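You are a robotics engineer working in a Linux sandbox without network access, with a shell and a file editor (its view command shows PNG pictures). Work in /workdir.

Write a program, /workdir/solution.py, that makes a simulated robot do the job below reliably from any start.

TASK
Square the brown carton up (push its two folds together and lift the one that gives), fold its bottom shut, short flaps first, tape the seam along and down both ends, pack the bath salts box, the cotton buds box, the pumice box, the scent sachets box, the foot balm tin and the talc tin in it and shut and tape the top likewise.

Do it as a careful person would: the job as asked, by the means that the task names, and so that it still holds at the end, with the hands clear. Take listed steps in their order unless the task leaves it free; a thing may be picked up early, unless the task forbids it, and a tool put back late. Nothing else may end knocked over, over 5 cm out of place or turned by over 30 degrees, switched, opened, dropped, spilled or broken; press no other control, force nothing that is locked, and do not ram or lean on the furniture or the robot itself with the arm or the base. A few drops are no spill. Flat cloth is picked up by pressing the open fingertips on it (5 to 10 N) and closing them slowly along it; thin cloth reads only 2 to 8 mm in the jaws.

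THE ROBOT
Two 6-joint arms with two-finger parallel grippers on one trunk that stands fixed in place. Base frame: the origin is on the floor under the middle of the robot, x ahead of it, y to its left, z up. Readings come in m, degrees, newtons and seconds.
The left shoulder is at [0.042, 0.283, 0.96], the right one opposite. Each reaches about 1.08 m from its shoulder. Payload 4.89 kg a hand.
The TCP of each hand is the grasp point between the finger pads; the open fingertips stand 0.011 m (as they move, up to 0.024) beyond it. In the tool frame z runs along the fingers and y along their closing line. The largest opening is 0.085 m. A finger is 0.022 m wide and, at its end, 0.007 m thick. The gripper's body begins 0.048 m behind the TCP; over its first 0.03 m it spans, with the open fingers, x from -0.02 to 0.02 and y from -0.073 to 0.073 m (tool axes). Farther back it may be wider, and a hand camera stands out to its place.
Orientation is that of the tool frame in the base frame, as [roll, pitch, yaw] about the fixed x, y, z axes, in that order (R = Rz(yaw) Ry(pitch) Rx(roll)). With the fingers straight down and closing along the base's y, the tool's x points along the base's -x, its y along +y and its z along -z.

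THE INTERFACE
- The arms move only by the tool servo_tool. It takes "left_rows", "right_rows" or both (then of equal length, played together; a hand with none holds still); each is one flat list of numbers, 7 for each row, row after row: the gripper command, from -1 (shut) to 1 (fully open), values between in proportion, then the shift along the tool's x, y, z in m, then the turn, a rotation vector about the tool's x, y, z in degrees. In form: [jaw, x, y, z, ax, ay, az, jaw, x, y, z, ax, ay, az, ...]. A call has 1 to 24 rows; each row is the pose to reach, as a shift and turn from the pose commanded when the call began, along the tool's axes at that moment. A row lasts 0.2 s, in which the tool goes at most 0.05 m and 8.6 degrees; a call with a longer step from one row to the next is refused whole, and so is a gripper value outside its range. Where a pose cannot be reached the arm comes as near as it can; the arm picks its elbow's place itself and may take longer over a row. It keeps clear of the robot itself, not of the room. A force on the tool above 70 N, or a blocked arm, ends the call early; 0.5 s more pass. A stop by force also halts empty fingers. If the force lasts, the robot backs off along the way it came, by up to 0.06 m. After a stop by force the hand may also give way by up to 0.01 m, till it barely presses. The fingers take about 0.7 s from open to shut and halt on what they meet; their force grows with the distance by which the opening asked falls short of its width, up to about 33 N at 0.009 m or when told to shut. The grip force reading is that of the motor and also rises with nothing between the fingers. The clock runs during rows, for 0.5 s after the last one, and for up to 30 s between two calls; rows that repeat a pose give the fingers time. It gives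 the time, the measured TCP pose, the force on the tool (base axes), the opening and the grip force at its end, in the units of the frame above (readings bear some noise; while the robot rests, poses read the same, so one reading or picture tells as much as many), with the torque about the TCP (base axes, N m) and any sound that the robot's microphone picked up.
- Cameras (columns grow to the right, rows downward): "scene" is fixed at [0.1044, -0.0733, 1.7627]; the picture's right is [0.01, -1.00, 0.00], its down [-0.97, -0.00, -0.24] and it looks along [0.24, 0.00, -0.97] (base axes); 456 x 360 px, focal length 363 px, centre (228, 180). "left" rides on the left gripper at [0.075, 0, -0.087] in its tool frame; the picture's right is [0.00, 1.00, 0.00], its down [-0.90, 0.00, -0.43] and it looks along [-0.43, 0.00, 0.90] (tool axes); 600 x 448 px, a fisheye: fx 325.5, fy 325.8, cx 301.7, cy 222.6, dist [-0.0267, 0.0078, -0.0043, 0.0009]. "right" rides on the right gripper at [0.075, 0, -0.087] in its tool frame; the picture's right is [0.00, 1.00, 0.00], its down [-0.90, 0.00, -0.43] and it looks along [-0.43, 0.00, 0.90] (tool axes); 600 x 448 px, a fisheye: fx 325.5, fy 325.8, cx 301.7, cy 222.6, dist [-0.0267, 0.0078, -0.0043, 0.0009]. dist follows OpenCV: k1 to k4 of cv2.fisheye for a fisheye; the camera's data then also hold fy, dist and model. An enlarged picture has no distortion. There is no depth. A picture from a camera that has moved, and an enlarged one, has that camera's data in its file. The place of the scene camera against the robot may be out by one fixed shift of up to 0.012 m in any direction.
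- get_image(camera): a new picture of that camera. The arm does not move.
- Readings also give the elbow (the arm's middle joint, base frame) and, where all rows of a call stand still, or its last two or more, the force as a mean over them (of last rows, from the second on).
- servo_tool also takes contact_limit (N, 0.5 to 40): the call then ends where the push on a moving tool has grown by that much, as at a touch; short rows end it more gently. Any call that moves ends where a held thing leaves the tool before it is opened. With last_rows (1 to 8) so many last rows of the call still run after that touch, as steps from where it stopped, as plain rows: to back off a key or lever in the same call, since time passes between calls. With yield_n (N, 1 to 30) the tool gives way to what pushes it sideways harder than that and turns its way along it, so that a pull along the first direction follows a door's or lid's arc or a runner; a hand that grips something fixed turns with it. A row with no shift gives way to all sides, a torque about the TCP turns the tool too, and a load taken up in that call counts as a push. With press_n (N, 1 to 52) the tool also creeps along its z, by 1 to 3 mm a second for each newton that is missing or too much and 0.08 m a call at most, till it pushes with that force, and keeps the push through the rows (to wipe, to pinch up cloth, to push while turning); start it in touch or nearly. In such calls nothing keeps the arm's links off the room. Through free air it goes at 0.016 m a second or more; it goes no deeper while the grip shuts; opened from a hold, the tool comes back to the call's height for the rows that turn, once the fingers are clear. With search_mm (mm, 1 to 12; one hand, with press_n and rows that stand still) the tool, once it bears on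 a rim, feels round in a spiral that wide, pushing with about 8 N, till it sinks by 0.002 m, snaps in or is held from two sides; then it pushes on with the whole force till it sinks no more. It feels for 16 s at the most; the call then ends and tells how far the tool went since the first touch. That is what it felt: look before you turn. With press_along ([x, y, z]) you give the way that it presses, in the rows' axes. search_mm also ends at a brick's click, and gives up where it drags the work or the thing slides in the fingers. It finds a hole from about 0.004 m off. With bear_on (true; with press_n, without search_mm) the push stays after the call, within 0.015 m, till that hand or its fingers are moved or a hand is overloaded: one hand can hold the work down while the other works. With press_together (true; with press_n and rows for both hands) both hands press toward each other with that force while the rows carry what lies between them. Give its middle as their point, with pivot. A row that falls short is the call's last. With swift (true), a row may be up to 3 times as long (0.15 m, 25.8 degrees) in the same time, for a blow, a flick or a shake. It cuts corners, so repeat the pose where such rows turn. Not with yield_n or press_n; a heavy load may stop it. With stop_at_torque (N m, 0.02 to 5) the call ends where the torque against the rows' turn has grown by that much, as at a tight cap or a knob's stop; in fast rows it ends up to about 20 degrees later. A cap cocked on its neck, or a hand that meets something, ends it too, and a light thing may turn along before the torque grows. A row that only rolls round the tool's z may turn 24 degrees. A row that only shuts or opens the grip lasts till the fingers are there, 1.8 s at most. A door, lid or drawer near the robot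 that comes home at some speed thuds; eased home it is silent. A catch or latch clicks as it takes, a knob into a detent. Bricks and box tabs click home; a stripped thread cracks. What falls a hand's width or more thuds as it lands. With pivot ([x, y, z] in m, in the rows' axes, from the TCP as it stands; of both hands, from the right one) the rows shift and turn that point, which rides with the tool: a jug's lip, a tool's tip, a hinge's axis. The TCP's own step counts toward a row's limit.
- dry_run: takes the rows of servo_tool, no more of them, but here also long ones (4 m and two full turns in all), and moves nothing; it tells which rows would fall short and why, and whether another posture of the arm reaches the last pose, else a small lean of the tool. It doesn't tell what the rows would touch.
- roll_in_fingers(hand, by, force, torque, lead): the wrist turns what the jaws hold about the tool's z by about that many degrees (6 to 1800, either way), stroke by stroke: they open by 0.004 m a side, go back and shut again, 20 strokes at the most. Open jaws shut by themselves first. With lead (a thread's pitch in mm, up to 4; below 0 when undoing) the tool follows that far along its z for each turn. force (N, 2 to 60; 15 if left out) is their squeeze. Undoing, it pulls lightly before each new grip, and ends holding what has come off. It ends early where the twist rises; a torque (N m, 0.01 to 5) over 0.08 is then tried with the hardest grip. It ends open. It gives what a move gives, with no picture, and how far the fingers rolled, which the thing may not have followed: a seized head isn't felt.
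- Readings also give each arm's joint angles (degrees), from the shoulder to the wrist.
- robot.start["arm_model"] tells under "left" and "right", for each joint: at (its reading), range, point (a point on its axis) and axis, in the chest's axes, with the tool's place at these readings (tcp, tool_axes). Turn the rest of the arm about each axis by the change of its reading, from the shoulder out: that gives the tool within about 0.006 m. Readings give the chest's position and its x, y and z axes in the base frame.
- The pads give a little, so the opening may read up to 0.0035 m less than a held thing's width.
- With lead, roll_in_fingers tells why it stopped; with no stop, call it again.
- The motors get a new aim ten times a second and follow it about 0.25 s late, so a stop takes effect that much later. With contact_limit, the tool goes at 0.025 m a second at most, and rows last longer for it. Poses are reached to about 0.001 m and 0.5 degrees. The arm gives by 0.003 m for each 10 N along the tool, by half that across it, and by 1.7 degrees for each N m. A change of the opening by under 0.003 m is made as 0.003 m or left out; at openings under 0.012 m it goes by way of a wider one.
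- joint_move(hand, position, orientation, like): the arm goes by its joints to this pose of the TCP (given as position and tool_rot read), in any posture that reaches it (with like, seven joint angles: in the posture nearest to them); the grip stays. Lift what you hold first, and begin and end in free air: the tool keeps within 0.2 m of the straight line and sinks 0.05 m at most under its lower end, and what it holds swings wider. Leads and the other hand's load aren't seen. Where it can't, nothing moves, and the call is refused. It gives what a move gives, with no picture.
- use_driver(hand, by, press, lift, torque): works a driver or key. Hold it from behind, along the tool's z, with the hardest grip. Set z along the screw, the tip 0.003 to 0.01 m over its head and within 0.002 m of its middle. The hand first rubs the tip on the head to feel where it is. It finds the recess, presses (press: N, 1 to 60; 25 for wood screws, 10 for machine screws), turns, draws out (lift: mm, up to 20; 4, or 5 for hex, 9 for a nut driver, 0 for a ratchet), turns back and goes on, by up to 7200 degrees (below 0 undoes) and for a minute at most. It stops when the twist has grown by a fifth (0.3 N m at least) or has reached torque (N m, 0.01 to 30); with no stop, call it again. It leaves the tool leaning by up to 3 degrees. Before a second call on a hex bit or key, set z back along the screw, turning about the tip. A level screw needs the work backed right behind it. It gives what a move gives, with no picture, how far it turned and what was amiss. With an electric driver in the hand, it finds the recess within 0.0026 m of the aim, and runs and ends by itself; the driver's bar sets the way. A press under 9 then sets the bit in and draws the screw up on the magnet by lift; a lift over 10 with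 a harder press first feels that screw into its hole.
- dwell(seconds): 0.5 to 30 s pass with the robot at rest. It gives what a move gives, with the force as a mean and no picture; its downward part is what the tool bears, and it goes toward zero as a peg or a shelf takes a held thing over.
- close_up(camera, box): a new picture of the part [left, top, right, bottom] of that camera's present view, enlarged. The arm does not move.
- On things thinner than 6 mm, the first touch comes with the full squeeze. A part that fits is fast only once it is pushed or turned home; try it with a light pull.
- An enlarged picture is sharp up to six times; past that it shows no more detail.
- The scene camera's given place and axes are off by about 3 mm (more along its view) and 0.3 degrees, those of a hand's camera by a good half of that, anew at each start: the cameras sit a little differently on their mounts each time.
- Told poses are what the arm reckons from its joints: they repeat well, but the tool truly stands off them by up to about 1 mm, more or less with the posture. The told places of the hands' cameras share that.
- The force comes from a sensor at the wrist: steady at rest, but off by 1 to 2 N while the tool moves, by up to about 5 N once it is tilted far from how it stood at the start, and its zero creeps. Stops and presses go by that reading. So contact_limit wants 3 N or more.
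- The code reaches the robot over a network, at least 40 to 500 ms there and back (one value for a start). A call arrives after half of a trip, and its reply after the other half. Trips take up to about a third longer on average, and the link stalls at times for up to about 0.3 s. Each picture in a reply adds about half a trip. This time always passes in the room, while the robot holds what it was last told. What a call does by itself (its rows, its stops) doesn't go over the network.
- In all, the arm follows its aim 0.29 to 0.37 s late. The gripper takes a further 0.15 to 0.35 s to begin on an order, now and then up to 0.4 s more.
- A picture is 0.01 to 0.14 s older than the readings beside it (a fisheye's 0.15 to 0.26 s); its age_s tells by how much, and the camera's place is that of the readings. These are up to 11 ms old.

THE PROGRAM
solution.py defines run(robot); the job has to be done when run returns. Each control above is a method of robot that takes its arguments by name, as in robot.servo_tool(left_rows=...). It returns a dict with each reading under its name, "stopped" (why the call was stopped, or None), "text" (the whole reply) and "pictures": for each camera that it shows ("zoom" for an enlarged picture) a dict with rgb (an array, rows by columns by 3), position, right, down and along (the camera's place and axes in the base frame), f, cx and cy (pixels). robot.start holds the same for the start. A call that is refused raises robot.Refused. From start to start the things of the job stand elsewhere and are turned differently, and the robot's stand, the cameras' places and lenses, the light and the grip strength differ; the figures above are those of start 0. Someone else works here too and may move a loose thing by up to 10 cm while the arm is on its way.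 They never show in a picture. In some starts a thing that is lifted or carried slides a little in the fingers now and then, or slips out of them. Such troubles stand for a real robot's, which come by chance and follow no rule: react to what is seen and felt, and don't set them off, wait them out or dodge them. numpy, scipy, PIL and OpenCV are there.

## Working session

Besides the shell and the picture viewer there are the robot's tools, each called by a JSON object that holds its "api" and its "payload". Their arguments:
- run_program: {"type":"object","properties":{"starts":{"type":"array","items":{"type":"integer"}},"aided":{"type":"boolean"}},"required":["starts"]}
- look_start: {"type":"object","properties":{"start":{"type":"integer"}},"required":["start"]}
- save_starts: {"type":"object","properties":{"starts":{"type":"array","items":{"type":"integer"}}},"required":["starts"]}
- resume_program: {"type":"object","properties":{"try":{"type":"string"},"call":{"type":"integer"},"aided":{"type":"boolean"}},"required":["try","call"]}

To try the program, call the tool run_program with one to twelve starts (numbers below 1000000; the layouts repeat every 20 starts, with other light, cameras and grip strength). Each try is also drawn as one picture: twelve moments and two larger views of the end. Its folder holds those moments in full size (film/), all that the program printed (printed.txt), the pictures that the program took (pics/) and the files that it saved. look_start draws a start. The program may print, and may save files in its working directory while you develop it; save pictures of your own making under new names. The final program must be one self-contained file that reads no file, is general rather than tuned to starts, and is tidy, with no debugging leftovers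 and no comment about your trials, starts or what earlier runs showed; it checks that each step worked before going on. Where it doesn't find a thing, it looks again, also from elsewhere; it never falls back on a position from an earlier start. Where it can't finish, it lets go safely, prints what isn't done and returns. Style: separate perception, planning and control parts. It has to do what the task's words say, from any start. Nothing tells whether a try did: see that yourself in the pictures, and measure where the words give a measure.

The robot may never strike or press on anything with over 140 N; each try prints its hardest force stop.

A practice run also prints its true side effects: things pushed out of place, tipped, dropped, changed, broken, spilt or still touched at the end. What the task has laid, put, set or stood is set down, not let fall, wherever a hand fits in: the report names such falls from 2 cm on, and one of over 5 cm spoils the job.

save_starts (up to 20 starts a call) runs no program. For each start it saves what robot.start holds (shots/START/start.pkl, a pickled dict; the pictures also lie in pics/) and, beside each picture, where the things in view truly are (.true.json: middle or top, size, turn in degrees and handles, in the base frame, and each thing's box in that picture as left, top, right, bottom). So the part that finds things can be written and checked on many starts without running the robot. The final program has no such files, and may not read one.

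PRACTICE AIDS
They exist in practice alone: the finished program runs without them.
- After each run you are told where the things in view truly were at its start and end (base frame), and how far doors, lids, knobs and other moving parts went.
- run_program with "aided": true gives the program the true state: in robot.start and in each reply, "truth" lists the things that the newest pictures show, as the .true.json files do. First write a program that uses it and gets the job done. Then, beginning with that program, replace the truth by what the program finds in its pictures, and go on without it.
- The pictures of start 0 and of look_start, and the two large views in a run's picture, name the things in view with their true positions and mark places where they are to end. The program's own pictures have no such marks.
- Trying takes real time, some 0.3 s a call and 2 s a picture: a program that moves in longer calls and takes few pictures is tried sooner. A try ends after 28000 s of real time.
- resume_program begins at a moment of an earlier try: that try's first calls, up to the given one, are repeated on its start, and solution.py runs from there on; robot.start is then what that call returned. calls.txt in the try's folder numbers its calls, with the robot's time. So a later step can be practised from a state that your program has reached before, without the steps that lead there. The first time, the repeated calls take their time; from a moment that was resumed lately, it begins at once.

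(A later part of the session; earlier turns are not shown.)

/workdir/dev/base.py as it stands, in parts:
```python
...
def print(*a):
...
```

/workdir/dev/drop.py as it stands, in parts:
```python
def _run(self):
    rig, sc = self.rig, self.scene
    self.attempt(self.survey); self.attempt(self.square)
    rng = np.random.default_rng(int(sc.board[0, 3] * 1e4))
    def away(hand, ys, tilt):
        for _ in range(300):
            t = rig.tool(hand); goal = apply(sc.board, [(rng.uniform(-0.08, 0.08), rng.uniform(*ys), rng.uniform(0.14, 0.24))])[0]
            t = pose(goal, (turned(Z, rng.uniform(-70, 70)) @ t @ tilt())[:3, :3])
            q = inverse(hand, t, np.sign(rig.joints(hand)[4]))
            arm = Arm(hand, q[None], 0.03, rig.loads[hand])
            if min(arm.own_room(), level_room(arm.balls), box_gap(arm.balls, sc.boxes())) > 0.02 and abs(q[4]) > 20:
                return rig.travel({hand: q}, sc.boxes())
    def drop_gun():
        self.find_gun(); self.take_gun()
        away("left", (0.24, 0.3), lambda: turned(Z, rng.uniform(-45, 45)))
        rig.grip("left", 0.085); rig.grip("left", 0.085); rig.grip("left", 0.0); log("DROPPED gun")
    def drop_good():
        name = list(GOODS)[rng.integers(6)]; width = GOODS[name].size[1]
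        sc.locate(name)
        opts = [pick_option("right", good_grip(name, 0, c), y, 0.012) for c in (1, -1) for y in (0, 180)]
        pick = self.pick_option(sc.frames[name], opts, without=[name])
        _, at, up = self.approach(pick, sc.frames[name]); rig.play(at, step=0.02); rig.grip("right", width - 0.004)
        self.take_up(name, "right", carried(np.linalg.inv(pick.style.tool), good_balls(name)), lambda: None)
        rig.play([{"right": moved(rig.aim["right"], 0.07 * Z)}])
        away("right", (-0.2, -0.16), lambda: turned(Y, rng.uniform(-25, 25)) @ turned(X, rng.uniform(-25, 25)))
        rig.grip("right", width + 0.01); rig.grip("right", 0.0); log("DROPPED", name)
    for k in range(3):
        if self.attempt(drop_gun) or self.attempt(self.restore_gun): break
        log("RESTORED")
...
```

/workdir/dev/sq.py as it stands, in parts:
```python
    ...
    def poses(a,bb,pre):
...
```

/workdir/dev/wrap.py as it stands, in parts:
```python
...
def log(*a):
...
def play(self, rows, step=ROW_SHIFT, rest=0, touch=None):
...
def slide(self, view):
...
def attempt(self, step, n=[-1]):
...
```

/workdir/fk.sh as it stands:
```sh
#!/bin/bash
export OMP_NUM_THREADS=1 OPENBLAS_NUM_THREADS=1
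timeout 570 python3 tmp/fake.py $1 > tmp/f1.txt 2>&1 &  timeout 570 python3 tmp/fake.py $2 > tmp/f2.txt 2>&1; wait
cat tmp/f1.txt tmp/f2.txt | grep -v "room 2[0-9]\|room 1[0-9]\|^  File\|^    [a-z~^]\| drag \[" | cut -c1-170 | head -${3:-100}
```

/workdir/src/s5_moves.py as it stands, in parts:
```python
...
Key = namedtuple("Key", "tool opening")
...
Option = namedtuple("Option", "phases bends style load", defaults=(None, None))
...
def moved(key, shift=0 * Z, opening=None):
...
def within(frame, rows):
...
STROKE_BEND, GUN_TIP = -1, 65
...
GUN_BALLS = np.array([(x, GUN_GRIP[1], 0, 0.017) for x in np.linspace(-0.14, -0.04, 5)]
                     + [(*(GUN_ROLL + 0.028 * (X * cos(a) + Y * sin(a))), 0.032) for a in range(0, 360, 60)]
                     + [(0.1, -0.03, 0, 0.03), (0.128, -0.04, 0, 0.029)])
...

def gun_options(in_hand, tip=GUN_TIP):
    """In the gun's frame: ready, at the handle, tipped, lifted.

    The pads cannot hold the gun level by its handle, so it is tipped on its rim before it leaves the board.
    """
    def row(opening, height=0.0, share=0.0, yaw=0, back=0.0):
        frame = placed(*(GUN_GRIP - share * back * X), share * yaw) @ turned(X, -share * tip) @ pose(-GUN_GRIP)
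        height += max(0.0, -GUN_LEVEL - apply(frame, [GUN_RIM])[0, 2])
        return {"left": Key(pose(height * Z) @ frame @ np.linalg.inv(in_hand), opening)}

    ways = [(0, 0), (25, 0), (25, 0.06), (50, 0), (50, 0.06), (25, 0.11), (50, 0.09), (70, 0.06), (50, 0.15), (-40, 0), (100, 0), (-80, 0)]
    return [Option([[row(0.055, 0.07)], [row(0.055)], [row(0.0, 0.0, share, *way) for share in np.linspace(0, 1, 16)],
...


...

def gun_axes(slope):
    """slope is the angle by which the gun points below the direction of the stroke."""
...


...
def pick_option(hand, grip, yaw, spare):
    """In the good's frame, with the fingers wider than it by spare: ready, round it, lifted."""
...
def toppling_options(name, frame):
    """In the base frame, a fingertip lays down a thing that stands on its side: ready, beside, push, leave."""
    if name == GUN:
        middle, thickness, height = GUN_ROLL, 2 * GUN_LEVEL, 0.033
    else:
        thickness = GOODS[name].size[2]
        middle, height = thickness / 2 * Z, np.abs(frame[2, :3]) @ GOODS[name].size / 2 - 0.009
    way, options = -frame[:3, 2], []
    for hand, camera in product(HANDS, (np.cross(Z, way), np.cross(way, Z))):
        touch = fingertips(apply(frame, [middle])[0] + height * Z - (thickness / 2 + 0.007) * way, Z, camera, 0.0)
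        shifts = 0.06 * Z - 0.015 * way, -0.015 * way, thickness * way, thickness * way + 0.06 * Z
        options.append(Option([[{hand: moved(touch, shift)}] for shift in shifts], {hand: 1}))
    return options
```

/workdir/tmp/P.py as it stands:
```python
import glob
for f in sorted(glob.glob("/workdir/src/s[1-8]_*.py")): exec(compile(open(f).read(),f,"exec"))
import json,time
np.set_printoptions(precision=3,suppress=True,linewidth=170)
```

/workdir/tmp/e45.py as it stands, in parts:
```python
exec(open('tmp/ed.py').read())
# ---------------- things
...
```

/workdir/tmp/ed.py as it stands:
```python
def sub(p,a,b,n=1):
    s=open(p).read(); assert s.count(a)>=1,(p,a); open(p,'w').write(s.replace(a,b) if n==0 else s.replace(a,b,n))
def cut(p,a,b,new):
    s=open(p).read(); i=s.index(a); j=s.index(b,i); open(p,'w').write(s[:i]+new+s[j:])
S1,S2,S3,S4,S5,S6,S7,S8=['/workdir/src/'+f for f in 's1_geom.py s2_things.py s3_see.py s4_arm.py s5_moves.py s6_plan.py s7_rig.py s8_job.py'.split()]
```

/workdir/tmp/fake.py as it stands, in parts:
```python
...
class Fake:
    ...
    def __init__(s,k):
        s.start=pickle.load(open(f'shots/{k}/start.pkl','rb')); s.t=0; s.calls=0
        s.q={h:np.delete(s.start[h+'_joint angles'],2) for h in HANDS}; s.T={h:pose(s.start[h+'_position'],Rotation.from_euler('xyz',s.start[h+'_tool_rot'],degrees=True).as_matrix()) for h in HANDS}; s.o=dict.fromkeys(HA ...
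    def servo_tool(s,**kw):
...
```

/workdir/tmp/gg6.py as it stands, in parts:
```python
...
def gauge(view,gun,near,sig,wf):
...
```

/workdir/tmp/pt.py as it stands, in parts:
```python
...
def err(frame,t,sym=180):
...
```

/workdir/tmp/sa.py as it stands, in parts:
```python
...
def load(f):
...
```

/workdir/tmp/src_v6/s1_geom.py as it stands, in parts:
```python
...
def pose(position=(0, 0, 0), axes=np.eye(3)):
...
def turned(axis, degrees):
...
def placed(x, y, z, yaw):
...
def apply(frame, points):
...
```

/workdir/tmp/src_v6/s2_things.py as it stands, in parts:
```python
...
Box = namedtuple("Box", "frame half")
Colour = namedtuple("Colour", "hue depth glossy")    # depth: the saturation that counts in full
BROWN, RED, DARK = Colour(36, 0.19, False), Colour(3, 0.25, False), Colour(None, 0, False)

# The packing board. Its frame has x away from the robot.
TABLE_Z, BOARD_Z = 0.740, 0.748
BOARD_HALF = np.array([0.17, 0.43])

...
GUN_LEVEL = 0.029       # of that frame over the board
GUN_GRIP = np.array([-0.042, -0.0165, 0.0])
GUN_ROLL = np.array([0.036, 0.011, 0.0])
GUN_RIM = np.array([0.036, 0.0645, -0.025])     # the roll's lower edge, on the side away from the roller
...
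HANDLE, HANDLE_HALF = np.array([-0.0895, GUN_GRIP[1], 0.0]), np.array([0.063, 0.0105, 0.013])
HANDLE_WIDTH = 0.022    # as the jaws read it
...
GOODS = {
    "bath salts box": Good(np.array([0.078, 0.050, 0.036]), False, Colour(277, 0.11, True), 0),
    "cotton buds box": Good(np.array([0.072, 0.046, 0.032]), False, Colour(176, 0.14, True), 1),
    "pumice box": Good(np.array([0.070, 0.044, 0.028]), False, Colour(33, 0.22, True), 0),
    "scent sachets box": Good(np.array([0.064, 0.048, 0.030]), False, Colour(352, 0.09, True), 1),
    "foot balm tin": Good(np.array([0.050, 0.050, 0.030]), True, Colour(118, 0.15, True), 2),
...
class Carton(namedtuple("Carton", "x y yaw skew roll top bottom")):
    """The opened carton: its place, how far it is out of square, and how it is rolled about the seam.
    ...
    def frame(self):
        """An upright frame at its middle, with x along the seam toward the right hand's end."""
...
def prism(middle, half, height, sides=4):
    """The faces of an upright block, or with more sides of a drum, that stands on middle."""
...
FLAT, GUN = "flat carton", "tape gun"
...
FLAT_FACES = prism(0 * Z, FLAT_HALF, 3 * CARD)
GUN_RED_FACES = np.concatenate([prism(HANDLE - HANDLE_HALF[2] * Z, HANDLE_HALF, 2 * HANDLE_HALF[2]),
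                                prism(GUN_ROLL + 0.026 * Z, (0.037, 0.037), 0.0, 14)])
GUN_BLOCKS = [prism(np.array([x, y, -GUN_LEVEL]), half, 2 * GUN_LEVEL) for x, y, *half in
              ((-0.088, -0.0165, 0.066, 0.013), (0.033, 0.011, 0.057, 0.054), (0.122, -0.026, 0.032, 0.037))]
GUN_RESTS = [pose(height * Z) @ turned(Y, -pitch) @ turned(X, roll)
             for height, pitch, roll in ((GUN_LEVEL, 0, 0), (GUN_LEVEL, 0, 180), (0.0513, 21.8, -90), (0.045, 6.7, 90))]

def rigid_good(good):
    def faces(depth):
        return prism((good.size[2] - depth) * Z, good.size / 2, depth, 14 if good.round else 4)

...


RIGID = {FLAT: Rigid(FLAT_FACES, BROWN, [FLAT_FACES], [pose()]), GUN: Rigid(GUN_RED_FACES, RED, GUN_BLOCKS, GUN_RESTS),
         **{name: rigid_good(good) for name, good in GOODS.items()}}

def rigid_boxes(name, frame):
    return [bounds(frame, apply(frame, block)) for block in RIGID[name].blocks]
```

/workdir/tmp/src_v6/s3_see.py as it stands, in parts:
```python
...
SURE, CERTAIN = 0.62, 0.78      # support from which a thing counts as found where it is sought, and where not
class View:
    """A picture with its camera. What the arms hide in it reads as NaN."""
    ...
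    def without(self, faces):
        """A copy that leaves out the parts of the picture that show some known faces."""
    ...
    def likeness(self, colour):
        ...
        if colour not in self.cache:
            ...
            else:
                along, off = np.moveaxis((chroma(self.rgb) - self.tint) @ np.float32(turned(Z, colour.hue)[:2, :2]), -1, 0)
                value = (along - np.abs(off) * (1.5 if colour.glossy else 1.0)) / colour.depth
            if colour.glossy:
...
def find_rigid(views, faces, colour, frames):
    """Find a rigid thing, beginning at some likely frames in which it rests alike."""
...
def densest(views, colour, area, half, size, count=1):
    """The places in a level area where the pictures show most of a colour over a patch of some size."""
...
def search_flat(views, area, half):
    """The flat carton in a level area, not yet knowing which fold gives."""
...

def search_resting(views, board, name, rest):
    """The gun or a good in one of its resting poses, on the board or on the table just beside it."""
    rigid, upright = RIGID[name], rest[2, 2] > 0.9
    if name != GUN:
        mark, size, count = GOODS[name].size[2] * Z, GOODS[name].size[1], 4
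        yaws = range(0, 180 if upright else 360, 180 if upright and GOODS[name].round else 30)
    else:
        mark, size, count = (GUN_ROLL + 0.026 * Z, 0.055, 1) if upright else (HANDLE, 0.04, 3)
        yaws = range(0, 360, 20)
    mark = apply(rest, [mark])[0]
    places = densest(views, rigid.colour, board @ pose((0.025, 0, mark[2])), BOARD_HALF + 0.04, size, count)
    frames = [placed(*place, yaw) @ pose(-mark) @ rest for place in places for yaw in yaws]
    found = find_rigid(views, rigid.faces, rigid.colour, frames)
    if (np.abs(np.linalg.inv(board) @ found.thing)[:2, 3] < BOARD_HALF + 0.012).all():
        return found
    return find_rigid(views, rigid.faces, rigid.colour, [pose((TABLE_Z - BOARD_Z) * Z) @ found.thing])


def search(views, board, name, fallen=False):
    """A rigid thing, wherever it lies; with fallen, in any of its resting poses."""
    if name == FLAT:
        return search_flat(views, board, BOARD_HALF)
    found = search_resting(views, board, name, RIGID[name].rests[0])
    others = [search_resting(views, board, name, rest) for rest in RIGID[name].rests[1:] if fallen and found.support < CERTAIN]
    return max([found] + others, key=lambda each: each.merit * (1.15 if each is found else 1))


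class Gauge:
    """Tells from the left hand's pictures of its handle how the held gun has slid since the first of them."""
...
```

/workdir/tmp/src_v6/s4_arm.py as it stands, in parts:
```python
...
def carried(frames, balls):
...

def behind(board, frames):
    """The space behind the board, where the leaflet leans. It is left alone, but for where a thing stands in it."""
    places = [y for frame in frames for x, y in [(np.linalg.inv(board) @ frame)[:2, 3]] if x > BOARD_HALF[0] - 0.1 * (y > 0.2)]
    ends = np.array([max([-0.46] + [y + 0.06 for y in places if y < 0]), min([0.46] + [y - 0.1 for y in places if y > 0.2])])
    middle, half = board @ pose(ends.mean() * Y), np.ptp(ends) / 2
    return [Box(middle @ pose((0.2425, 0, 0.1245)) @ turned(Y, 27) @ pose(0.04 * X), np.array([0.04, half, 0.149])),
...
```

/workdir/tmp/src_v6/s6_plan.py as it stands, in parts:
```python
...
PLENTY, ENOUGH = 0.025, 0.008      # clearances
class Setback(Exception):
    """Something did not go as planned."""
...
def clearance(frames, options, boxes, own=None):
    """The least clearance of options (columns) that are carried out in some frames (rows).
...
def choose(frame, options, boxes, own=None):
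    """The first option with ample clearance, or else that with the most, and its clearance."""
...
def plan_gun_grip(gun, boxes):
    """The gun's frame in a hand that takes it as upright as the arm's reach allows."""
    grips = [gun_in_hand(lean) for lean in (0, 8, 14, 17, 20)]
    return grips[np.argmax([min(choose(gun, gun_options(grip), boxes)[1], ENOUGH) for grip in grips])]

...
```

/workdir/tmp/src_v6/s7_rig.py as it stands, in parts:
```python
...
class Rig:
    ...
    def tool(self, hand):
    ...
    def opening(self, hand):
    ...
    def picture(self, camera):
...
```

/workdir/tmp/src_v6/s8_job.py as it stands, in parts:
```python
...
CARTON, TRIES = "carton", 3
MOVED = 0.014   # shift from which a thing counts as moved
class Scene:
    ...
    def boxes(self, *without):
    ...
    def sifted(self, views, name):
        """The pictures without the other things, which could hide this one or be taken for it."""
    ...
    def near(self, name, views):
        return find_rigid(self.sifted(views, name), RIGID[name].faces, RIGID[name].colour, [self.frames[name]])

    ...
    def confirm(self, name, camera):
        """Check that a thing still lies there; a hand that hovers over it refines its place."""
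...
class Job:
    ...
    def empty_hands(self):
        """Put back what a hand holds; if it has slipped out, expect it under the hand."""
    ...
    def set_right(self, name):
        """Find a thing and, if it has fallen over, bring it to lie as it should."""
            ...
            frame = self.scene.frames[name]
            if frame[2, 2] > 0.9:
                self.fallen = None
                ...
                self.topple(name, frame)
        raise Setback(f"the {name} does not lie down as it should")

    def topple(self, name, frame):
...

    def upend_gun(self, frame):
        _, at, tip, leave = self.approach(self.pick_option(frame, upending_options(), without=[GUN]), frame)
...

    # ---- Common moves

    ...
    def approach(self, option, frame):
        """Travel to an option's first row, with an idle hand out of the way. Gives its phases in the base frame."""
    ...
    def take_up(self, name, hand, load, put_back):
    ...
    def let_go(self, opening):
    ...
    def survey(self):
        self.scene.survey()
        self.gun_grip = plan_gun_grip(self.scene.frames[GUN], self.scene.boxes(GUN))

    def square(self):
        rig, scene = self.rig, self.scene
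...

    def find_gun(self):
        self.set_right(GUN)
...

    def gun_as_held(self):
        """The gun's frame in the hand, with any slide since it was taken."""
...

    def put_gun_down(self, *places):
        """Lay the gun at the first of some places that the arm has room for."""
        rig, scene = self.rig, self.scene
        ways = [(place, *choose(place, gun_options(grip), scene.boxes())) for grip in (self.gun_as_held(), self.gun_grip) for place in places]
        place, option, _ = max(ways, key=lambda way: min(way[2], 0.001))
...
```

```bash
cd /workdir && cat > tmp/e46.py <<'E'
exec(open('tmp/ed.py').read())
cut(S2,"GUN_RED_FACES =","GUN_BLOCKS",'''HANDLE_FACES = prism(HANDLE - HANDLE_HALF[2] * Z, HANDLE_HALF, 2 * HANDLE_HALF[2])
GUN_RED_FACES = np.concatenate([HANDLE_FACES, prism(GUN_ROLL + 0.026 * Z, (0.037, 0.037), 0.0, 14)])
''')
cut(S2,"GUN_RESTS =","\n\ndef rigid_good",'''GUN_RESTS = [pose(height * Z) @ turned(Y, pitch) @ turned(X, roll)      # on its side; on the roll, handle up or down
             for height, pitch, roll in ((GUN_LEVEL, 0, 0), (0.087, 48.6, -90), (0.0495, -20.5, -90))]
''')
sub(S2,'''def rigid_boxes(name, frame):''','''def upright(frame):
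    return frame[2, 2] > 0.9


def rigid_faces(name, frame):
    """Of a gun that stands on edge, only the handle shows from all sides."""
    return HANDLE_FACES if name == GUN and not upright(frame) else RIGID[name].faces


def rigid_boxes(name, frame):''')
cut(S3,"def search_resting","class Gauge",'''def search_resting(views, board, name, rest):
    """The gun or a good in one of its resting poses, on the board or on the table just beside it."""
    faces, colour = rigid_faces(name, rest), RIGID[name].colour
    if name != GUN:
        mark, size, count = GOODS[name].size[2] * Z, GOODS[name].size[1], 4
        yaws = range(0, 180 if upright(rest) else 360, 180 if upright(rest) and GOODS[name].round else 30)
    else:
        mark, size, count = (GUN_ROLL + 0.026 * Z, 0.055, 1) if upright(rest) else (HANDLE, 0.04, 3)
        yaws = range(0, 360, 20)
    mark = apply(rest, [mark])[0]
    places = densest(views, colour, board @ pose((0.025, 0, mark[2])), BOARD_HALF + (0.09 if name == GUN else 0.04), size, count)
    found = find_rigid(views, faces, colour, [placed(*place, yaw) @ pose(-mark) @ rest for place in places for yaw in yaws])
    if (np.abs(np.linalg.inv(board) @ found.thing)[:2, 3] < BOARD_HALF + 0.012).all():
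        return found
    return find_rigid(views, faces, colour, [pose((TABLE_Z - BOARD_Z) * Z) @ found.thing])


def search(views, board, name, fallen=False):
    """A rigid thing, wherever it lies; with fallen, in any of its resting poses."""
    if name == FLAT:
        return search_flat(views, board, BOARD_HALF)
    found = search_resting(views, board, name, RIGID[name].rests[0])
    others = [search_resting(views, board, name, rest) for rest in RIGID[name].rests[1:] if fallen and found.support < CERTAIN]
    return max([found] + others, key=lambda each: each.merit * (1.15 if each is found else 1))


''')
cut(S4,"def behind(","    middle, half = board",'''def behind(board, frames):
    """The space behind the work, where the leaflet leans. It is left alone, but for where a good stands in it."""
    places = [y for frame in frames for x, y in [(np.linalg.inv(board) @ frame)[:2, 3]] if x > BOARD_HALF[0] and y < 0]
    ends = np.array([max(places, default=-0.52) + 0.06, 0.2])
''')
cut(S5,"def gun_options(","def gun_axes",'''def gun_options(in_hand, frame):
    """For a gun that rests in a frame, given in that frame: ready, at the handle, tipped, lifted.

    The pads cannot hold the gun level by its handle, so it is tipped on its rim before it leaves the board.
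    """
    def row(opening, height=0.0, share=0.0, yaw=0, back=0.0):
        tipped = placed(*(GUN_GRIP - share * back * X), share * yaw) @ turned(X, -share * GUN_TIP) @ pose(-GUN_GRIP)
        height += max(0.0, -GUN_LEVEL - apply(tipped, [GUN_RIM])[0, 2])
        return {"left": Key(pose(height * Z) @ tipped @ np.linalg.inv(in_hand), opening)}

    if upright(frame):
        ways = (0, 0), (25, 0), (25, 0.06), (50, 0), (50, 0.06), (25, 0.11), (50, 0.09), (70, 0.06), (50, 0.15), (-40, 0), (100, 0), (-80, 0)
        ends = [[[row(0.0, 0.0, share, *way) for share in np.linspace(0, 1, 16)], [row(0.0, 0.07, 1, *way)]] for way in ways]
    else:
        ends = [[[row(0.0)], [{"left": moved(row(0.0)["left"], 0.07 * frame[2, :3])}]]]
    return [Option([[row(0.055, 0.07)], [row(0.055)], *end], {"left": bend}, None, carried(in_hand, GUN_BALLS))
            for bend in (1, -1) for end in ends]


''')
sub(S6,'''    return grips[np.argmax([min(choose(gun, gun_options(grip), boxes)[1], ENOUGH) for grip in grips])]''',
'''    rooms = [min(choose(gun, gun_options(grip, gun), boxes)[1], ENOUGH) for grip in grips]
    return grips[np.argmax(rooms)], max(rooms)''')
sub(S6,"as upright as the arm's reach allows.","as upright as the arm's reach allows, and the clearance.")
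sub(S8,'''        return find_rigid(self.sifted(views, name), RIGID[name].faces, RIGID[name].colour, [self.frames[name]])''',
'''        frame = self.frames[name]
        return find_rigid(self.sifted(views, name), rigid_faces(name, frame), RIGID[name].colour, [frame])''')
cut(S8,"            if frame[2, 2] > 0.9:","        raise Setback(f\"the {name} does not lie down",'''            if upright(frame):
                self.fallen = None
                return
            if name == GUN and self.fit_gun_grip(self.scene.boxes(GUN)) > 0:
                self.take_gun()
                self.empty_hands()
            else:
                self.topple(name, frame)
''')
cut(S8,"    def upend_gun","    # ---- Common moves","")
sub(S8,"        self.gun_grip = plan_gun_grip(self.scene.frames[GUN], self.scene.boxes(GUN))\n\n    def square","        self.fit_gun_grip(self.scene.boxes(FLAT, GUN))\n\n    def square")
cut(S8,"    def find_gun(self):","    def gun_as_held",'''    def fit_gun_grip(self, boxes):
        self.gun_grip, room = plan_gun_grip(self.scene.frames[GUN], boxes)
        return room

    def find_gun(self):
        self.set_right(GUN)
        self.fit_gun_grip(self.scene.boxes(CARTON, GUN))

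    def take_gun(self):
        rig, scene = self.rig, self.scene
        option = self.pick_option(scene.frames[GUN], gun_options(self.gun_grip, scene.frames[GUN]), without=[GUN])
        self.approach(option, scene.frames[GUN])
        if not scene.confirm(GUN, "left"):
            raise Setback("the gun has moved")
        place = scene.frames[GUN]
        _, at, tip, lifted = (within(place, phase) for phase in option.phases)
        rig.play([{"left": moved(at[0]["left"], 0.03 * place[:3, 2])}], step=0.02)
        if rig.play(at, step=0.005, touch=8):
            raise Setback("something is in the way at the gun's handle")
        rig.grip("left", 0.0)
        view = View(rig.picture("left"))
        self.gauge = Gauge(view, rig.tool("left") @ self.gun_grip)
        if abs(rig.opening("left") - HANDLE_WIDTH) > 0.003 or self.gauge.slide(view)[0, 3] > MOVED:
            rig.grip("left", 0.055)
            raise Setback("the handle is not well in the fingers")
        self.gun_home = place if self.gun_home is None else self.gun_home
        self.take_up(GUN, "left", option.load, lambda: self.put_gun_down(filter(upright, (self.gun_home, place))))
        rig.play(tip)
        rig.play(lifted, step=0.015)

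''')
sub(S8,"def put_gun_down(self, *places):","def put_gun_down(self, places):")
sub(S8,"ways = [(place, *choose(place, gun_options(grip), scene.boxes())) for grip in (self.gun_as_held(), self.gun_grip) for place in places]",
"""ways = [(place, *choose(place, gun_options(grip, place), scene.boxes()))
                for grip, place in product((self.gun_as_held(), self.gun_grip), places)]""")
sub(S8,"    def fit_gun_grip(self, boxes):\n        self.gun_grip, room = plan_gun_grip(self.scene.frames[GUN], boxes)","    def fit_gun_grip(self):\n        self.gun_grip, room = plan_gun_grip(self.scene.frames[GUN], self.scene.boxes(FLAT, GUN))")
sub(S8,"self.fit_gun_grip(self.scene.boxes(GUN))","self.fit_gun_grip()"); sub(S8,"self.fit_gun_grip(self.scene.boxes(FLAT, GUN))","self.fit_gun_grip()"); sub(S8,"self.fit_gun_grip(self.scene.boxes(CARTON, GUN))","self.fit_gun_grip()")
E
python3 tmp/e46.py && cat > tmp/fg.py <<'E'
exec(open('tmp/P.py').read()); import pickle
def test(fs):
    ds=[pickle.load(open('runs/%s.pkl'%f,'rb')) for f in fs]; B=ds[0]['board']
    V=[View(d['picture'],d['balls'],B) for d in ds]
    d=ds[0]; faces=[apply(f,b) for n,f in d['frames'].items() if n!=GUN for b in RIGID[n].blocks]+[Carton(*d['carton']).faces()]
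    V=[v.without(np.concatenate(faces)) for v in V]
    t=[t for d in ds for t in d['truth'] if 'gun' in t['name']]
    out=[]
    for rest in GUN_RESTS:
        f=search_resting(V,B,GUN,rest); out.append('%.2f %.2f %s'%(f.support,f.merit,err(f.thing,t[0],360) if t else np.round(f.thing[:2,3]*1e3)))
    print(fs[0],ds[0]['who'][-22:],len(fs),' | '.join(out))
import glob
for run,lo,hi in (('046_start4',102,135),('046_start6',87,115),('046_start1',139,166),('043_start4',96,112),('046_start1',57,64),('046_start4',59,81)):
    fs=[f[5:-4] for f in sorted(glob.glob(f'runs/{run}/v*.pkl')) if lo<=int(f[-8:-4])<=hi]
    G=[]; 
    for f in fs:
        w=pickle.load(open('runs/%s.pkl'%f,'rb'))['who']; n=4 if 'scan' in w else 2
        if 'look' not in w: continue
        if G and len(G[-1][1])<G[-1][0] and G[-1][0]==n: G[-1][1].append(f)
        else: G.append((n,[f]))
    for n,g in G:
        if len(g)==n and pickle.load(open('runs/%s.pkl'%g[0],'rb'))['carton']: test(g)
E
python3 tmp/fg.py
```

```text
Traceback (most recent call last):
  File "/workdir/tmp/fg.py", line 22, in <module>
    if len(g)==n and pickle.load(open('runs/%s.pkl'%g[0],'rb'))['carton']: test(g)
                                                                           ~~~~^^^
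  File "/workdir/tmp/fg.py", line 10, in test
    f=search_resting(V,B,GUN,rest); out.append('%.2f %.2f %s'%(f.support,f.merit,err(f.thing,t[0],360) if t else np.round(f.thing[:2,3]*1e3)))
                                                                                 ^^^
NameError: name 'err' is not defined
```

```bash
cd /workdir && sed -i "s#^exec(open('tmp/P.py').read()); import pickle#exec(open('tmp/pt.py').read())#" tmp/fg.py && python3 tmp/fg.py
```

```text
046_start4/v0104 inspect/look/view/view 2 0.23 -0.48 -48,-3,-9.0 | 0.66 0.68 -4,2,1.5 | 0.45 0.35 -61,-27,178.3
046_start4/v0108 te/scan/look/view/view 4 0.20 -0.62 -35,-25,1.7 | 0.64 1.40 1,4,0.3 | 0.46 0.48 84,49,-0.0
046_start4/v0114 inspect/look/view/view 2 0.42 0.15 -199,-93,60.7 | 0.81 1.05 -3,3,1.2 | 0.62 0.84 -251,-91,178.4
046_start4/v0122 inspect/look/view/view 2 0.41 0.18 31,19,164.2 | 0.76 0.97 -92,-16,-1.7 | 0.75 0.94 -83,-30,169.0
046_start4/v0127 _carton/look/view/view 2 0.33 -0.01 -8,30,-126.7 | 0.58 0.74 -0,21,0.8 | 0.47 0.31 -29,58,72.7
046_start4/v0130 inspect/look/view/view 2 0.37 0.13 [824. -45.] | 0.47 0.35 [801. -94.] | 0.47 0.28 [811.  36.]
046_start6/v0089 inspect/look/view/view 2 0.31 -0.08 3,35,-161.5 | 0.75 1.03 1,-0,-1.9 | 0.36 0.07 98,93,6.7
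046_start6/v0093 te/scan/look/view/view 4 0.19 -0.56 [988. 336.] | 0.27 -0.13 [925. 369.] | 0.49 0.37 [941. 250.]
046_start6/v0100 inspect/look/view/view 2 0.20 -0.45 -70,-26,-18.2 | 0.84 0.94 -1,3,6.0 | 0.42 0.25 -141,-63,170.7
046_start6/v0105 te/scan/look/view/view 4 0.28 -0.23 23,28,169.9 | 0.72 1.33 -2,10,4.1 | 0.46 0.50 98,87,1.6
046_start6/v0111 inspect/look/view/view 2 0.24 -0.41 24,24,179.3 | 0.35 0.04 -84,37,-46.4 | 0.59 0.86 -48,-40,175.3
046_start1/v0141 _carton/look/view/view 2 0.25 -0.05 -8,-41,115.3 | 0.43 0.24 -116,80,179.7 | 0.75 1.02 1,5,-0.4
046_start1/v0144 _carton/look/view/view 2 0.32 -0.02 -38,-10,133.2 | 0.85 1.16 279,-451,7.0 | 0.66 0.92 41,-9,5.6
046_start1/v0148 inspect/look/view/view 2 0.43 0.30 [745. -23.] | 0.62 0.66 [653.   2.] | 0.42 0.21 [ 683. -113.]
046_start1/v0152 inspect/look/view/view 2 0.25 -0.26 -45,1,136.5 | 0.25 -0.15 -78,99,-163.3 | 0.59 0.59 4,-1,-0.8
046_start1/v0156 te/scan/look/view/view 4 0.19 -0.52 -26,8,147.2 | 0.37 0.13 -10,71,-93.9 | 0.68 0.93 1,3,0.1
046_start1/v0163 inspect/look/view/view 2 0.22 -0.31 -52,-9,137.3 | 0.49 0.49 -161,99,176.2 | 0.56 0.88 -1,7,1.5
043_start4/v0099 hands/locate/look/view 2 0.35 0.05 8,-11,128.9 | 0.58 0.52 -1,21,17.6 | 0.63 0.73 -67,42,141.2
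043_start4/v0103 hands/locate/look/view 2 0.26 -0.32 29,-9,152.0 | 0.72 0.97 -4,5,3.0 | 0.64 0.98 -73,27,159.2
043_start4/v0109 hands/locate/look/view 2 0.20 -0.60 36,-13,157.6 | 0.57 0.45 0,-2,0.5 | 0.49 0.61 -5,76,93.0
046_start1/v0061 inspect/look/view/view 2 0.78 2.06 1,1,0.8 | 0.74 0.72 -17,3,38.9 | 0.38 0.14 127,-34,-35.6
046_start4/v0060 _carton/look/view/view 2 0.38 0.06 [583. 420.] | 0.33 0.01 [475. 505.] | 0.74 0.74 [470. 517.]
046_start4/v0063 inspect/look/view/view 2 0.30 -0.07 -33,-25,144.3 | 0.89 0.76 -53,-60,89.3 | 0.70 1.25 -153,85,178.7
046_start4/v0067 te/scan/look/view/view 4 0.35 0.05 [596. 367.] | 0.65 0.45 [810. -42.] | 0.55 0.74 [513. 493.]
046_start4/v0074 inspect/look/view/view 2 0.89 2.49 -2,-4,-1.1 | 0.47 0.40 -51,3,175.3 | 0.49 0.47 65,-111,-61.5
046_start4/v0078 inspect/look/view/view 2 0.82 2.22 -1,-4,-0.3 | 0.45 0.25 -20,-15,-177.5 | 0.39 0.15 -30,-93,-107.7
```

```bash
cd /workdir && python3 - <<'E'
exec(open('tmp/ed.py').read())
cut(S2,"Colour = namedtuple","\n\n# The packing board",'''Colour = namedtuple("Colour", "hue depth glossy strict", defaults=(True, 1.5))    # depth: the saturation that counts in full
BROWN, RED, DARK = Colour(36, 0.19, False, 1.0), Colour(0, 0.3, False, 2.0), Colour(None, 0, False)''')
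s=open(S2).read(); import re
s=re.sub(r"(Colour\(\d+, 0\.\d+), True\)",r"\1)",s); open(S2,'w').write(s)
sub(S3,"np.abs(off) * (1.5 if colour.glossy else 1.0)","np.abs(off) * colour.strict")
E
grep -n "glossy" src/*.py | cut -c1-170; python3 tmp/fg.py
```

```text
src/s2_things.py:6:Colour = namedtuple("Colour", "hue depth glossy strict", defaults=(True, 1.5))    # depth: the saturation that counts in full
src/s3_see.py:78:            if colour.glossy:
src/s3_see.py:102:                        for each in (image, self.likeness(colour._replace(glossy=False)))], 0)
src/s3_see.py:174:    seen = np.array([sample(view.likeness(colour._replace(glossy=False)), view.project(points)) for view in views])
046_start4/v0104 inspect/look/view/view 2 0.15 -0.56 -38,-42,63.5 | 0.78 0.92 -4,2,1.8 | 0.46 0.42 -160,-40,172.0
046_start4/v0108 te/scan/look/view/view 4 0.17 -0.38 -52,-74,44.3 | 0.80 2.17 -0,3,0.3 | 0.50 0.61 -5,3,-0.4
046_start4/v0114 inspect/look/view/view 2 0.36 0.06 -197,-92,60.5 | 0.80 1.05 -3,2,1.2 | 0.62 0.84 -250,-91,178.4
046_start4/v0122 inspect/look/view/view 2 0.41 0.15 99,41,-73.4 | 0.87 0.82 -8,1,-0.9 | 0.61 0.68 73,-11,169.5
046_start4/v0127 _carton/look/view/view 2 0.32 -0.01 -52,-95,37.5 | 0.85 1.15 2,5,0.8 | 0.55 0.44 51,29,14.7
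046_start4/v0130 inspect/look/view/view 2 0.19 -0.28 [777. -34.] | 0.32 -0.01 [ 770. -142.] | 0.51 0.31 [ 808. -152.]
046_start6/v0089 inspect/look/view/view 2 0.20 -0.56 63,16,-144.2 | 0.80 1.14 1,0,-0.2 | 0.33 -0.00 159,-121,-99.7
046_start6/v0093 te/scan/look/view/view 4 0.19 -0.63 [1021.  303.] | 0.86 1.43 [974. 309.] | 0.45 0.40 [935. 252.]
046_start6/v0100 inspect/look/view/view 2 0.19 -0.20 -150,-32,-41.7 | 0.86 0.99 -1,2,4.6 | 0.48 0.41 -142,-63,171.2
046_start6/v0105 te/scan/look/view/view 4 0.21 -0.57 -12,38,-91.9 | 0.84 1.74 1,3,0.2 | 0.26 -0.18 71,50,-12.9
046_start6/v0111 inspect/look/view/view 2 0.20 -0.54 59,2,101.8 | 0.76 1.32 1,4,-0.7 | 0.43 0.22 -54,23,149.3
046_start1/v0141 _carton/look/view/view 2 0.37 0.05 -47,-23,116.3 | 0.41 0.21 -40,28,3.8 | 0.75 1.01 2,4,-0.5
046_start1/v0144 _carton/look/view/view 2 0.24 -0.17 -44,-0,113.8 | 0.41 0.18 103,-40,-3.6 | 0.74 0.82 5,1,0.2
046_start1/v0148 inspect/look/view/view 2 0.24 -0.16 [483. -40.] | 0.52 0.14 [487. -20.] | 0.64 0.30 [287. -33.]
046_start1/v0152 inspect/look/view/view 2 0.22 -0.36 -85,5,70.5 | 0.31 -0.05 -33,27,-79.9 | 0.49 0.36 4,0,0.6
046_start1/v0156 te/scan/look/view/view 4 0.18 -0.58 -17,20,151.9 | 0.35 0.06 -11,71,-93.0 | 0.73 1.05 2,2,0.4
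046_start1/v0163 inspect/look/view/view 2 0.19 -0.44 -45,-1,156.0 | 0.38 0.16 -160,99,176.7 | 0.66 1.32 -2,5,0.2
043_start4/v0099 hands/locate/look/view 2 0.28 -0.13 -53,62,138.9 | 0.75 0.68 -3,8,8.3 | 0.86 0.71 -39,60,157.8
043_start4/v0103 hands/locate/look/view 2 0.19 -0.49 83,75,-106.2 | 0.78 1.15 -5,3,1.3 | 0.39 0.12 23,-8,-117.2
043_start4/v0109 hands/locate/look/view 2 0.10 -0.82 -64,-6,43.2 | 0.73 0.72 0,-2,0.4 | 0.39 0.16 -144,81,169.1
046_start1/v0061 inspect/look/view/view 2 0.80 2.14 1,0,0.7 | 0.72 0.69 -16,2,39.0 | 0.33 0.01 -66,-20,-170.3
046_start4/v0060 _carton/look/view/view 2 0.54 0.20 [568. 425.] | 0.38 0.10 [475. 506.] | 0.82 0.81 [505. 491.]
046_start4/v0063 inspect/look/view/view 2 0.24 -0.20 -55,-30,126.7 | 0.65 0.39 -23,-61,75.8 | 0.73 1.33 -153,85,179.1
046_start4/v0067 te/scan/look/view/view 4 0.34 0.02 [566. 387.] | 0.49 0.38 [560. 469.] | 0.70 1.26 [480. 516.]
046_start4/v0074 inspect/look/view/view 2 0.86 2.32 -1,-4,-0.9 | 0.31 -0.04 -21,-20,-178.3 | 0.48 0.22 23,36,115.5
046_start4/v0078 inspect/look/view/view 2 0.91 2.64 -1,-4,-0.3 | 0.45 0.26 -28,-10,-178.1 | 0.39 0.13 -57,-104,-109.3
```

```bash
cd /workdir && python3 - <<'E'
exec(open('tmp/ed.py').read())
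cut(S3,"    if name != GUN:\n        mark,","    if (np.abs(np.linalg.inv(board) @ found.thing)",'''    if name == GUN:
        marks, yaws = [(HANDLE, 0.04, 3)] + [(GUN_ROLL + 0.026 * Z, 0.055, 1)] * int(upright(rest)), range(0, 360, 20)
    else:
        marks = [(GOODS[name].size[2] * Z, GOODS[name].size[1], 4)]
        yaws = range(0, 180 if upright(rest) else 360, 180 if upright(rest) and GOODS[name].round else 30)
    frames = []
    for point, size, count in marks:
        mark = apply(rest, [point])[0]
        places = densest(views, colour, board @ pose((0.025, 0, mark[2])), BOARD_HALF + (0.09 if name == GUN else 0.04), size, count)
        frames += [placed(*place, yaw) @ pose(-mark) @ rest for place in places for yaw in yaws]
    found = find_rigid(views, faces, colour, frames)
''')
E
python3 tmp/fg.py | tail -6; cat > tmp/fg2.py <<'E'
exec(open('tmp/pt.py').read()); import glob,sys
for run in sorted(glob.glob('runs/04[345]_*'))[int(sys.argv[1])::2]:
    fs=sorted(glob.glob(run+'/v*.pkl')); D=[pickle.load(open(f,'rb')) for f in fs]; out=[]
    sv=[d for d in D[:6] if 'survey' in d['who'] and d['picture'].get('model')=='fisheye' or 'scan' in d['who']][:4]
    B=D[7]['board']; groups=[('s',sv)]
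    for a,b in zip(D,D[1:]):
        if a['who']==b['who'] and ('tape/locate/' in a['who'] or 'inspect' in a['who']) and any('gun' in t['name'] for t in a['truth']) and np.linalg.norm(np.subtract(a['picture']['position'],a['frames'][GUN][:3,3]))<0.38 and a is not groups[-1][1][-1]: groups.append(('l',[a,b]))
    for d in D:
        if 'take_gun/confirm' in d['who']: groups.append(('c',[d]))
    for kind,g in groups[:7]:
        t=[t for d in g for t in d['truth'] if 'gun' in t['name']]
        if not t: continue
        V=[View(d['picture'],d['balls'],B) for d in g]
        f=find_rigid(V,GUN_RED_FACES,RED,[g[0]['frames'][GUN]]) if kind=='c' else search(V,B,GUN)
        out.append('%s %.2f %s'%(kind,f.support,err(f.thing,t[0],360)))
    print(run[5:],' | '.join(out))
E
export OMP_NUM_THREADS=1; python3 tmp/fg2.py 0 > tmp/f1.txt & python3 tmp/fg2.py 1 > tmp/f2.txt; wait; cat tmp/f1.txt tmp/f2.txt
```

```text
046_start1/v0061 inspect/look/view/view 2 0.80 2.13 1,0,0.7 | 0.72 0.69 -16,2,39.0 | 0.33 0.01 -66,-20,-170.3
046_start4/v0060 _carton/look/view/view 2 0.79 0.89 [631. 424.] | 0.38 0.10 [475. 506.] | 0.82 0.81 [505. 491.]
046_start4/v0063 inspect/look/view/view 2 0.80 2.47 -3,-4,-0.7 | 0.65 0.39 -23,-61,75.8 | 0.73 1.33 -153,85,179.1
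046_start4/v0067 te/scan/look/view/view 4 0.72 2.06 [631. 425.] | 0.49 0.38 [560. 469.] | 0.70 1.26 [480. 516.]
046_start4/v0074 inspect/look/view/view 2 0.86 2.32 -1,-4,-0.9 | 0.31 -0.04 -21,-20,-178.3 | 0.48 0.22 23,36,115.5
046_start4/v0078 inspect/look/view/view 2 0.91 2.64 -1,-4,-0.3 | 0.45 0.26 -28,-10,-178.1 | 0.39 0.13 -57,-104,-109.3
043_start0 s 0.73 -3,-1,-0.1 | l 0.93 1,-1,-0.0 | l 0.93 -2,-0,-0.2 | l 0.91 -3,-1,0.2 | c 0.85 -2,-2,0.1 | c 0.86 -3,-1,-0.3 | c 0.87 -3,-1,0.0
043_start3 s 0.95 0,-2,0.2
043_start5 s 0.91 1,-2,-0.5 | l 0.89 0,-1,-0.8 | l 0.83 -0,-2,0.1 | l 0.86 -1,-2,-0.2 | c 0.85 -0,-3,-0.9 | c 0.85 1,-3,-0.4 | c 0.87 -0,-3,-0.7
044_start21 s 0.91 1,-1,-0.1 | l 0.95 0,-3,-0.4 | c 0.87 0,-2,-0.2
044_start28 s 0.90 2,-2,-0.1 | l 0.92 2,-2,-0.1 | c 0.82 1,-1,-0.3
044_start3 s 0.91 0,-2,0.2 | l 0.91 0,-1,0.4 | l 0.85 1,-2,-0.8 | l 0.88 0,-1,0.9 | c 0.72 -2,-1,0.0 | c 0.72 -1,0,-0.4 | c 0.73 -2,-0,0.5
044_start32 s 0.85 0,-4,0.2 | l 0.86 -0,-1,-0.3 | l 0.83 -1,-4,-0.1 | c 0.90 -5,-1,0.1 | c 0.87 -5,-1,-0.3
044_start35 s 0.91 2,-1,0.0 | l 0.79 2,-2,-0.1 | l 0.92 2,-1,-0.3 | l 0.89 -1,-2,-0.2 | l 0.92 -0,-2,0.1 | c 0.88 -1,-2,-0.4 | c 0.86 -1,-2,0.1
044_start38 s 0.85 1,-0,-0.5 | l 0.72 3,0,-0.2 | l 0.92 4,-1,0.4 | l 0.78 3,-1,0.4 | l 0.77 3,-0,0.1 | c 0.90 2,1,-0.2 | c 0.89 2,1,0.6
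045_start0 s 0.71 -1,-0,-0.0 | l 0.92 0,3,-0.4 | l 0.92 -2,-0,0.6 | l 0.92 -0,-0,0.4 | l 0.91 -2,-0,0.2 | c 0.85 -2,-1,0.0 | c 0.86 -3,-1,0.4
045_start11 s 0.94 -0,-2,0.0 | l 0.93 -2,-2,-0.2 | l 0.91 -2,-1,-0.2 | l 0.93 -2,-1,-0.4 | l 0.91 -1,-0,-0.8 | c 0.84 -5,-0,0.3 | c 0.85 -5,0,-0.3
045_start6 s 0.82 0,1,-0.8 | l 0.90 2,-0,-0.5 | l 0.92 2,-0,-0.3 | l 0.93 2,-1,-0.3 | l 0.93 1,-1,-0.3 | c 0.87 0,2,-0.1 | c 0.85 1,1,-0.1
043_start2 s 0.83 -2,-3,-1.1 | l 0.87 -2,-2,-0.4 | l 0.90 -1,-1,0.1 | l 0.91 -1,-1,-0.4 | l 0.87 -2,-2,-0.8 | l 0.91 -1,-1,-0.2 | l 0.91 -2,-1,-0.6
043_start4 s 0.84 -0,-2,-0.5 | l 0.95 -1,-1,-0.5 | l 0.20 -95,-157,-126.7 | c 0.83 -5,-1,-0.3
043_start7 s 0.54 -0,-0,0.1 | l 0.76 1,-3,0.2 | l 0.76 -0,-2,-0.9 | l 0.64 -1,1,0.3 | c 0.80 -3,-1,-0.1 | c 0.69 -3,-1,-0.3 | c 0.79 -3,-1,-0.0
044_start22 s 0.80 -4,-1,-1.2 | l 0.75 -4,1,-1.0 | l 0.85 -4,1,-0.5 | l 0.85 -1,-0,-0.5 | c 0.89 -6,5,0.0
044_start29 s 0.77 -2,-5,-0.5 | l 0.94 3,-2,0.1 | l 0.71 -1,-3,-0.5 | l 0.75 -3,-1,-0.5 | c 0.86 -5,-3,-0.0
044_start31 s 0.88 -1,-1,0.0 | l 0.92 -0,-0,-0.1 | l 0.91 -1,-1,-1.0 | c 0.85 -6,-0,0.2 | c 0.92 -5,0,-0.5
044_start33 s 0.84 -0,-1,-0.0 | l 0.93 0,-1,0.5 | l 0.92 -0,-2,0.1 | c 0.85 -2,1,0.4 | c 0.80 -2,0,0.3
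044_start37 s 0.84 1,-2,-0.1 | l 0.86 1,-3,-0.3 | l 0.92 1,-3,-0.5 | l 0.86 1,-3,-0.1 | l 0.84 -1,-2,0.8 | c 0.88 -2,-3,-0.3 | c 0.79 -2,-3,-0.3
044_start7 s 0.52 -0,-0,0.1 | l 0.72 1,-3,0.3 | c 0.82 -2,-1,-0.2
045_start1 s 0.89 2,-1,-0.2 | l 0.87 2,-1,-0.3 | l 0.80 0,-2,-0.4 | l 0.90 2,-4,-0.4 | l 0.77 0,-1,0.2 | c 0.87 -2,0,0.1 | c 0.87 -1,0,-0.1
045_start4 s 0.90 -1,-3,-0.1 | l 0.55 -2,-2,-0.8 | l 0.89 1,-2,-0.5 | l 0.79 -0,-2,-0.4 | l 0.81 -1,-2,-0.4 | l 0.71 -0,0,-0.2 | c 0.84 -5,-1,-0.3
045_start8 s 0.95 1,-2,-0.4 | l 0.96 -0,-2,-0.6 | l 0.88 1,-1,-1.7 | l 0.94 1,-1,-1.0 | l 0.89 1,-1,-0.8 | c 0.75 -2,-2,-0.3 | c 0.81 -2,-1,-0.8
```

```bash
cd /workdir && python3 - <<'E'
exec(open('tmp/ed.py').read())
p='dev/drop.py'
cut(p,"    def drop_gun():","    def drop_good",'''    def drop_gun(k):
        self.find_gun(); self.take_gun()
        if k == 1:
            g = rig.aim["left"].tool @ self.gun_grip
            g = pose(apply(sc.board, [(-0.02, 0.31, 0.075)])[0], (sc.board @ turned(Z, rng.uniform(-10, 20)) @ turned(X, -76))[:3, :3])
            rig.play([{"left": Key(g @ np.linalg.inv(self.gun_grip), 0.0)}], touch=10)
        else:
            away("left", (0.25, 0.3), lambda: turned(Z, rng.uniform(-45, 10)))
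        held = self.held; self.let_go(0.085); rig.play([{"left": moved(rig.aim["left"], -0.09 * rig.tool("left")[:3, 2])}])
        self.held = held; log("DROPPED gun")
''')
sub(p,"self.attempt(drop_gun)","self.attempt(lambda: drop_gun(k))")
E
grep -n "gun_options\|plan_gun_grip" tmp/fake.py dev/wrap.py; ./fk.sh "7 8" "4 13" && ./build.py extra=dev/drop.py
```

```text
start 7
     85    3 carry roll -180 to -30 -120 -60 [[60, 28, 1, 1], [90, 38, 1, -1]] room 4
    376   29 carry roll -360 to -30 -80 -60 [[60, 38, 1, 1], [60, 28, 1, 1]] room 8
    550   44 pack cotton buds box ['right'] room 6 lean -24
7 sim 890 s, 294 calls, cpu 67 s; gun lean 14
start 8
8 sim 789 s, 266 calls, cpu 62 s; gun lean 0
start 4
4 sim 825 s, 268 calls, cpu 66 s; gun lean 0
start 13
    217   18 take_gun room 6 [0] {'left': 1}
    378   43 pack bath salts box ['right'] room 7 lean 24
    457   46 pack pumice box ['right'] room 9 lean 36
    700   58 take_gun room 6 [0] {'left': 1}
13 sim 830 s, 278 calls, cpu 64 s; gun lean 0
```

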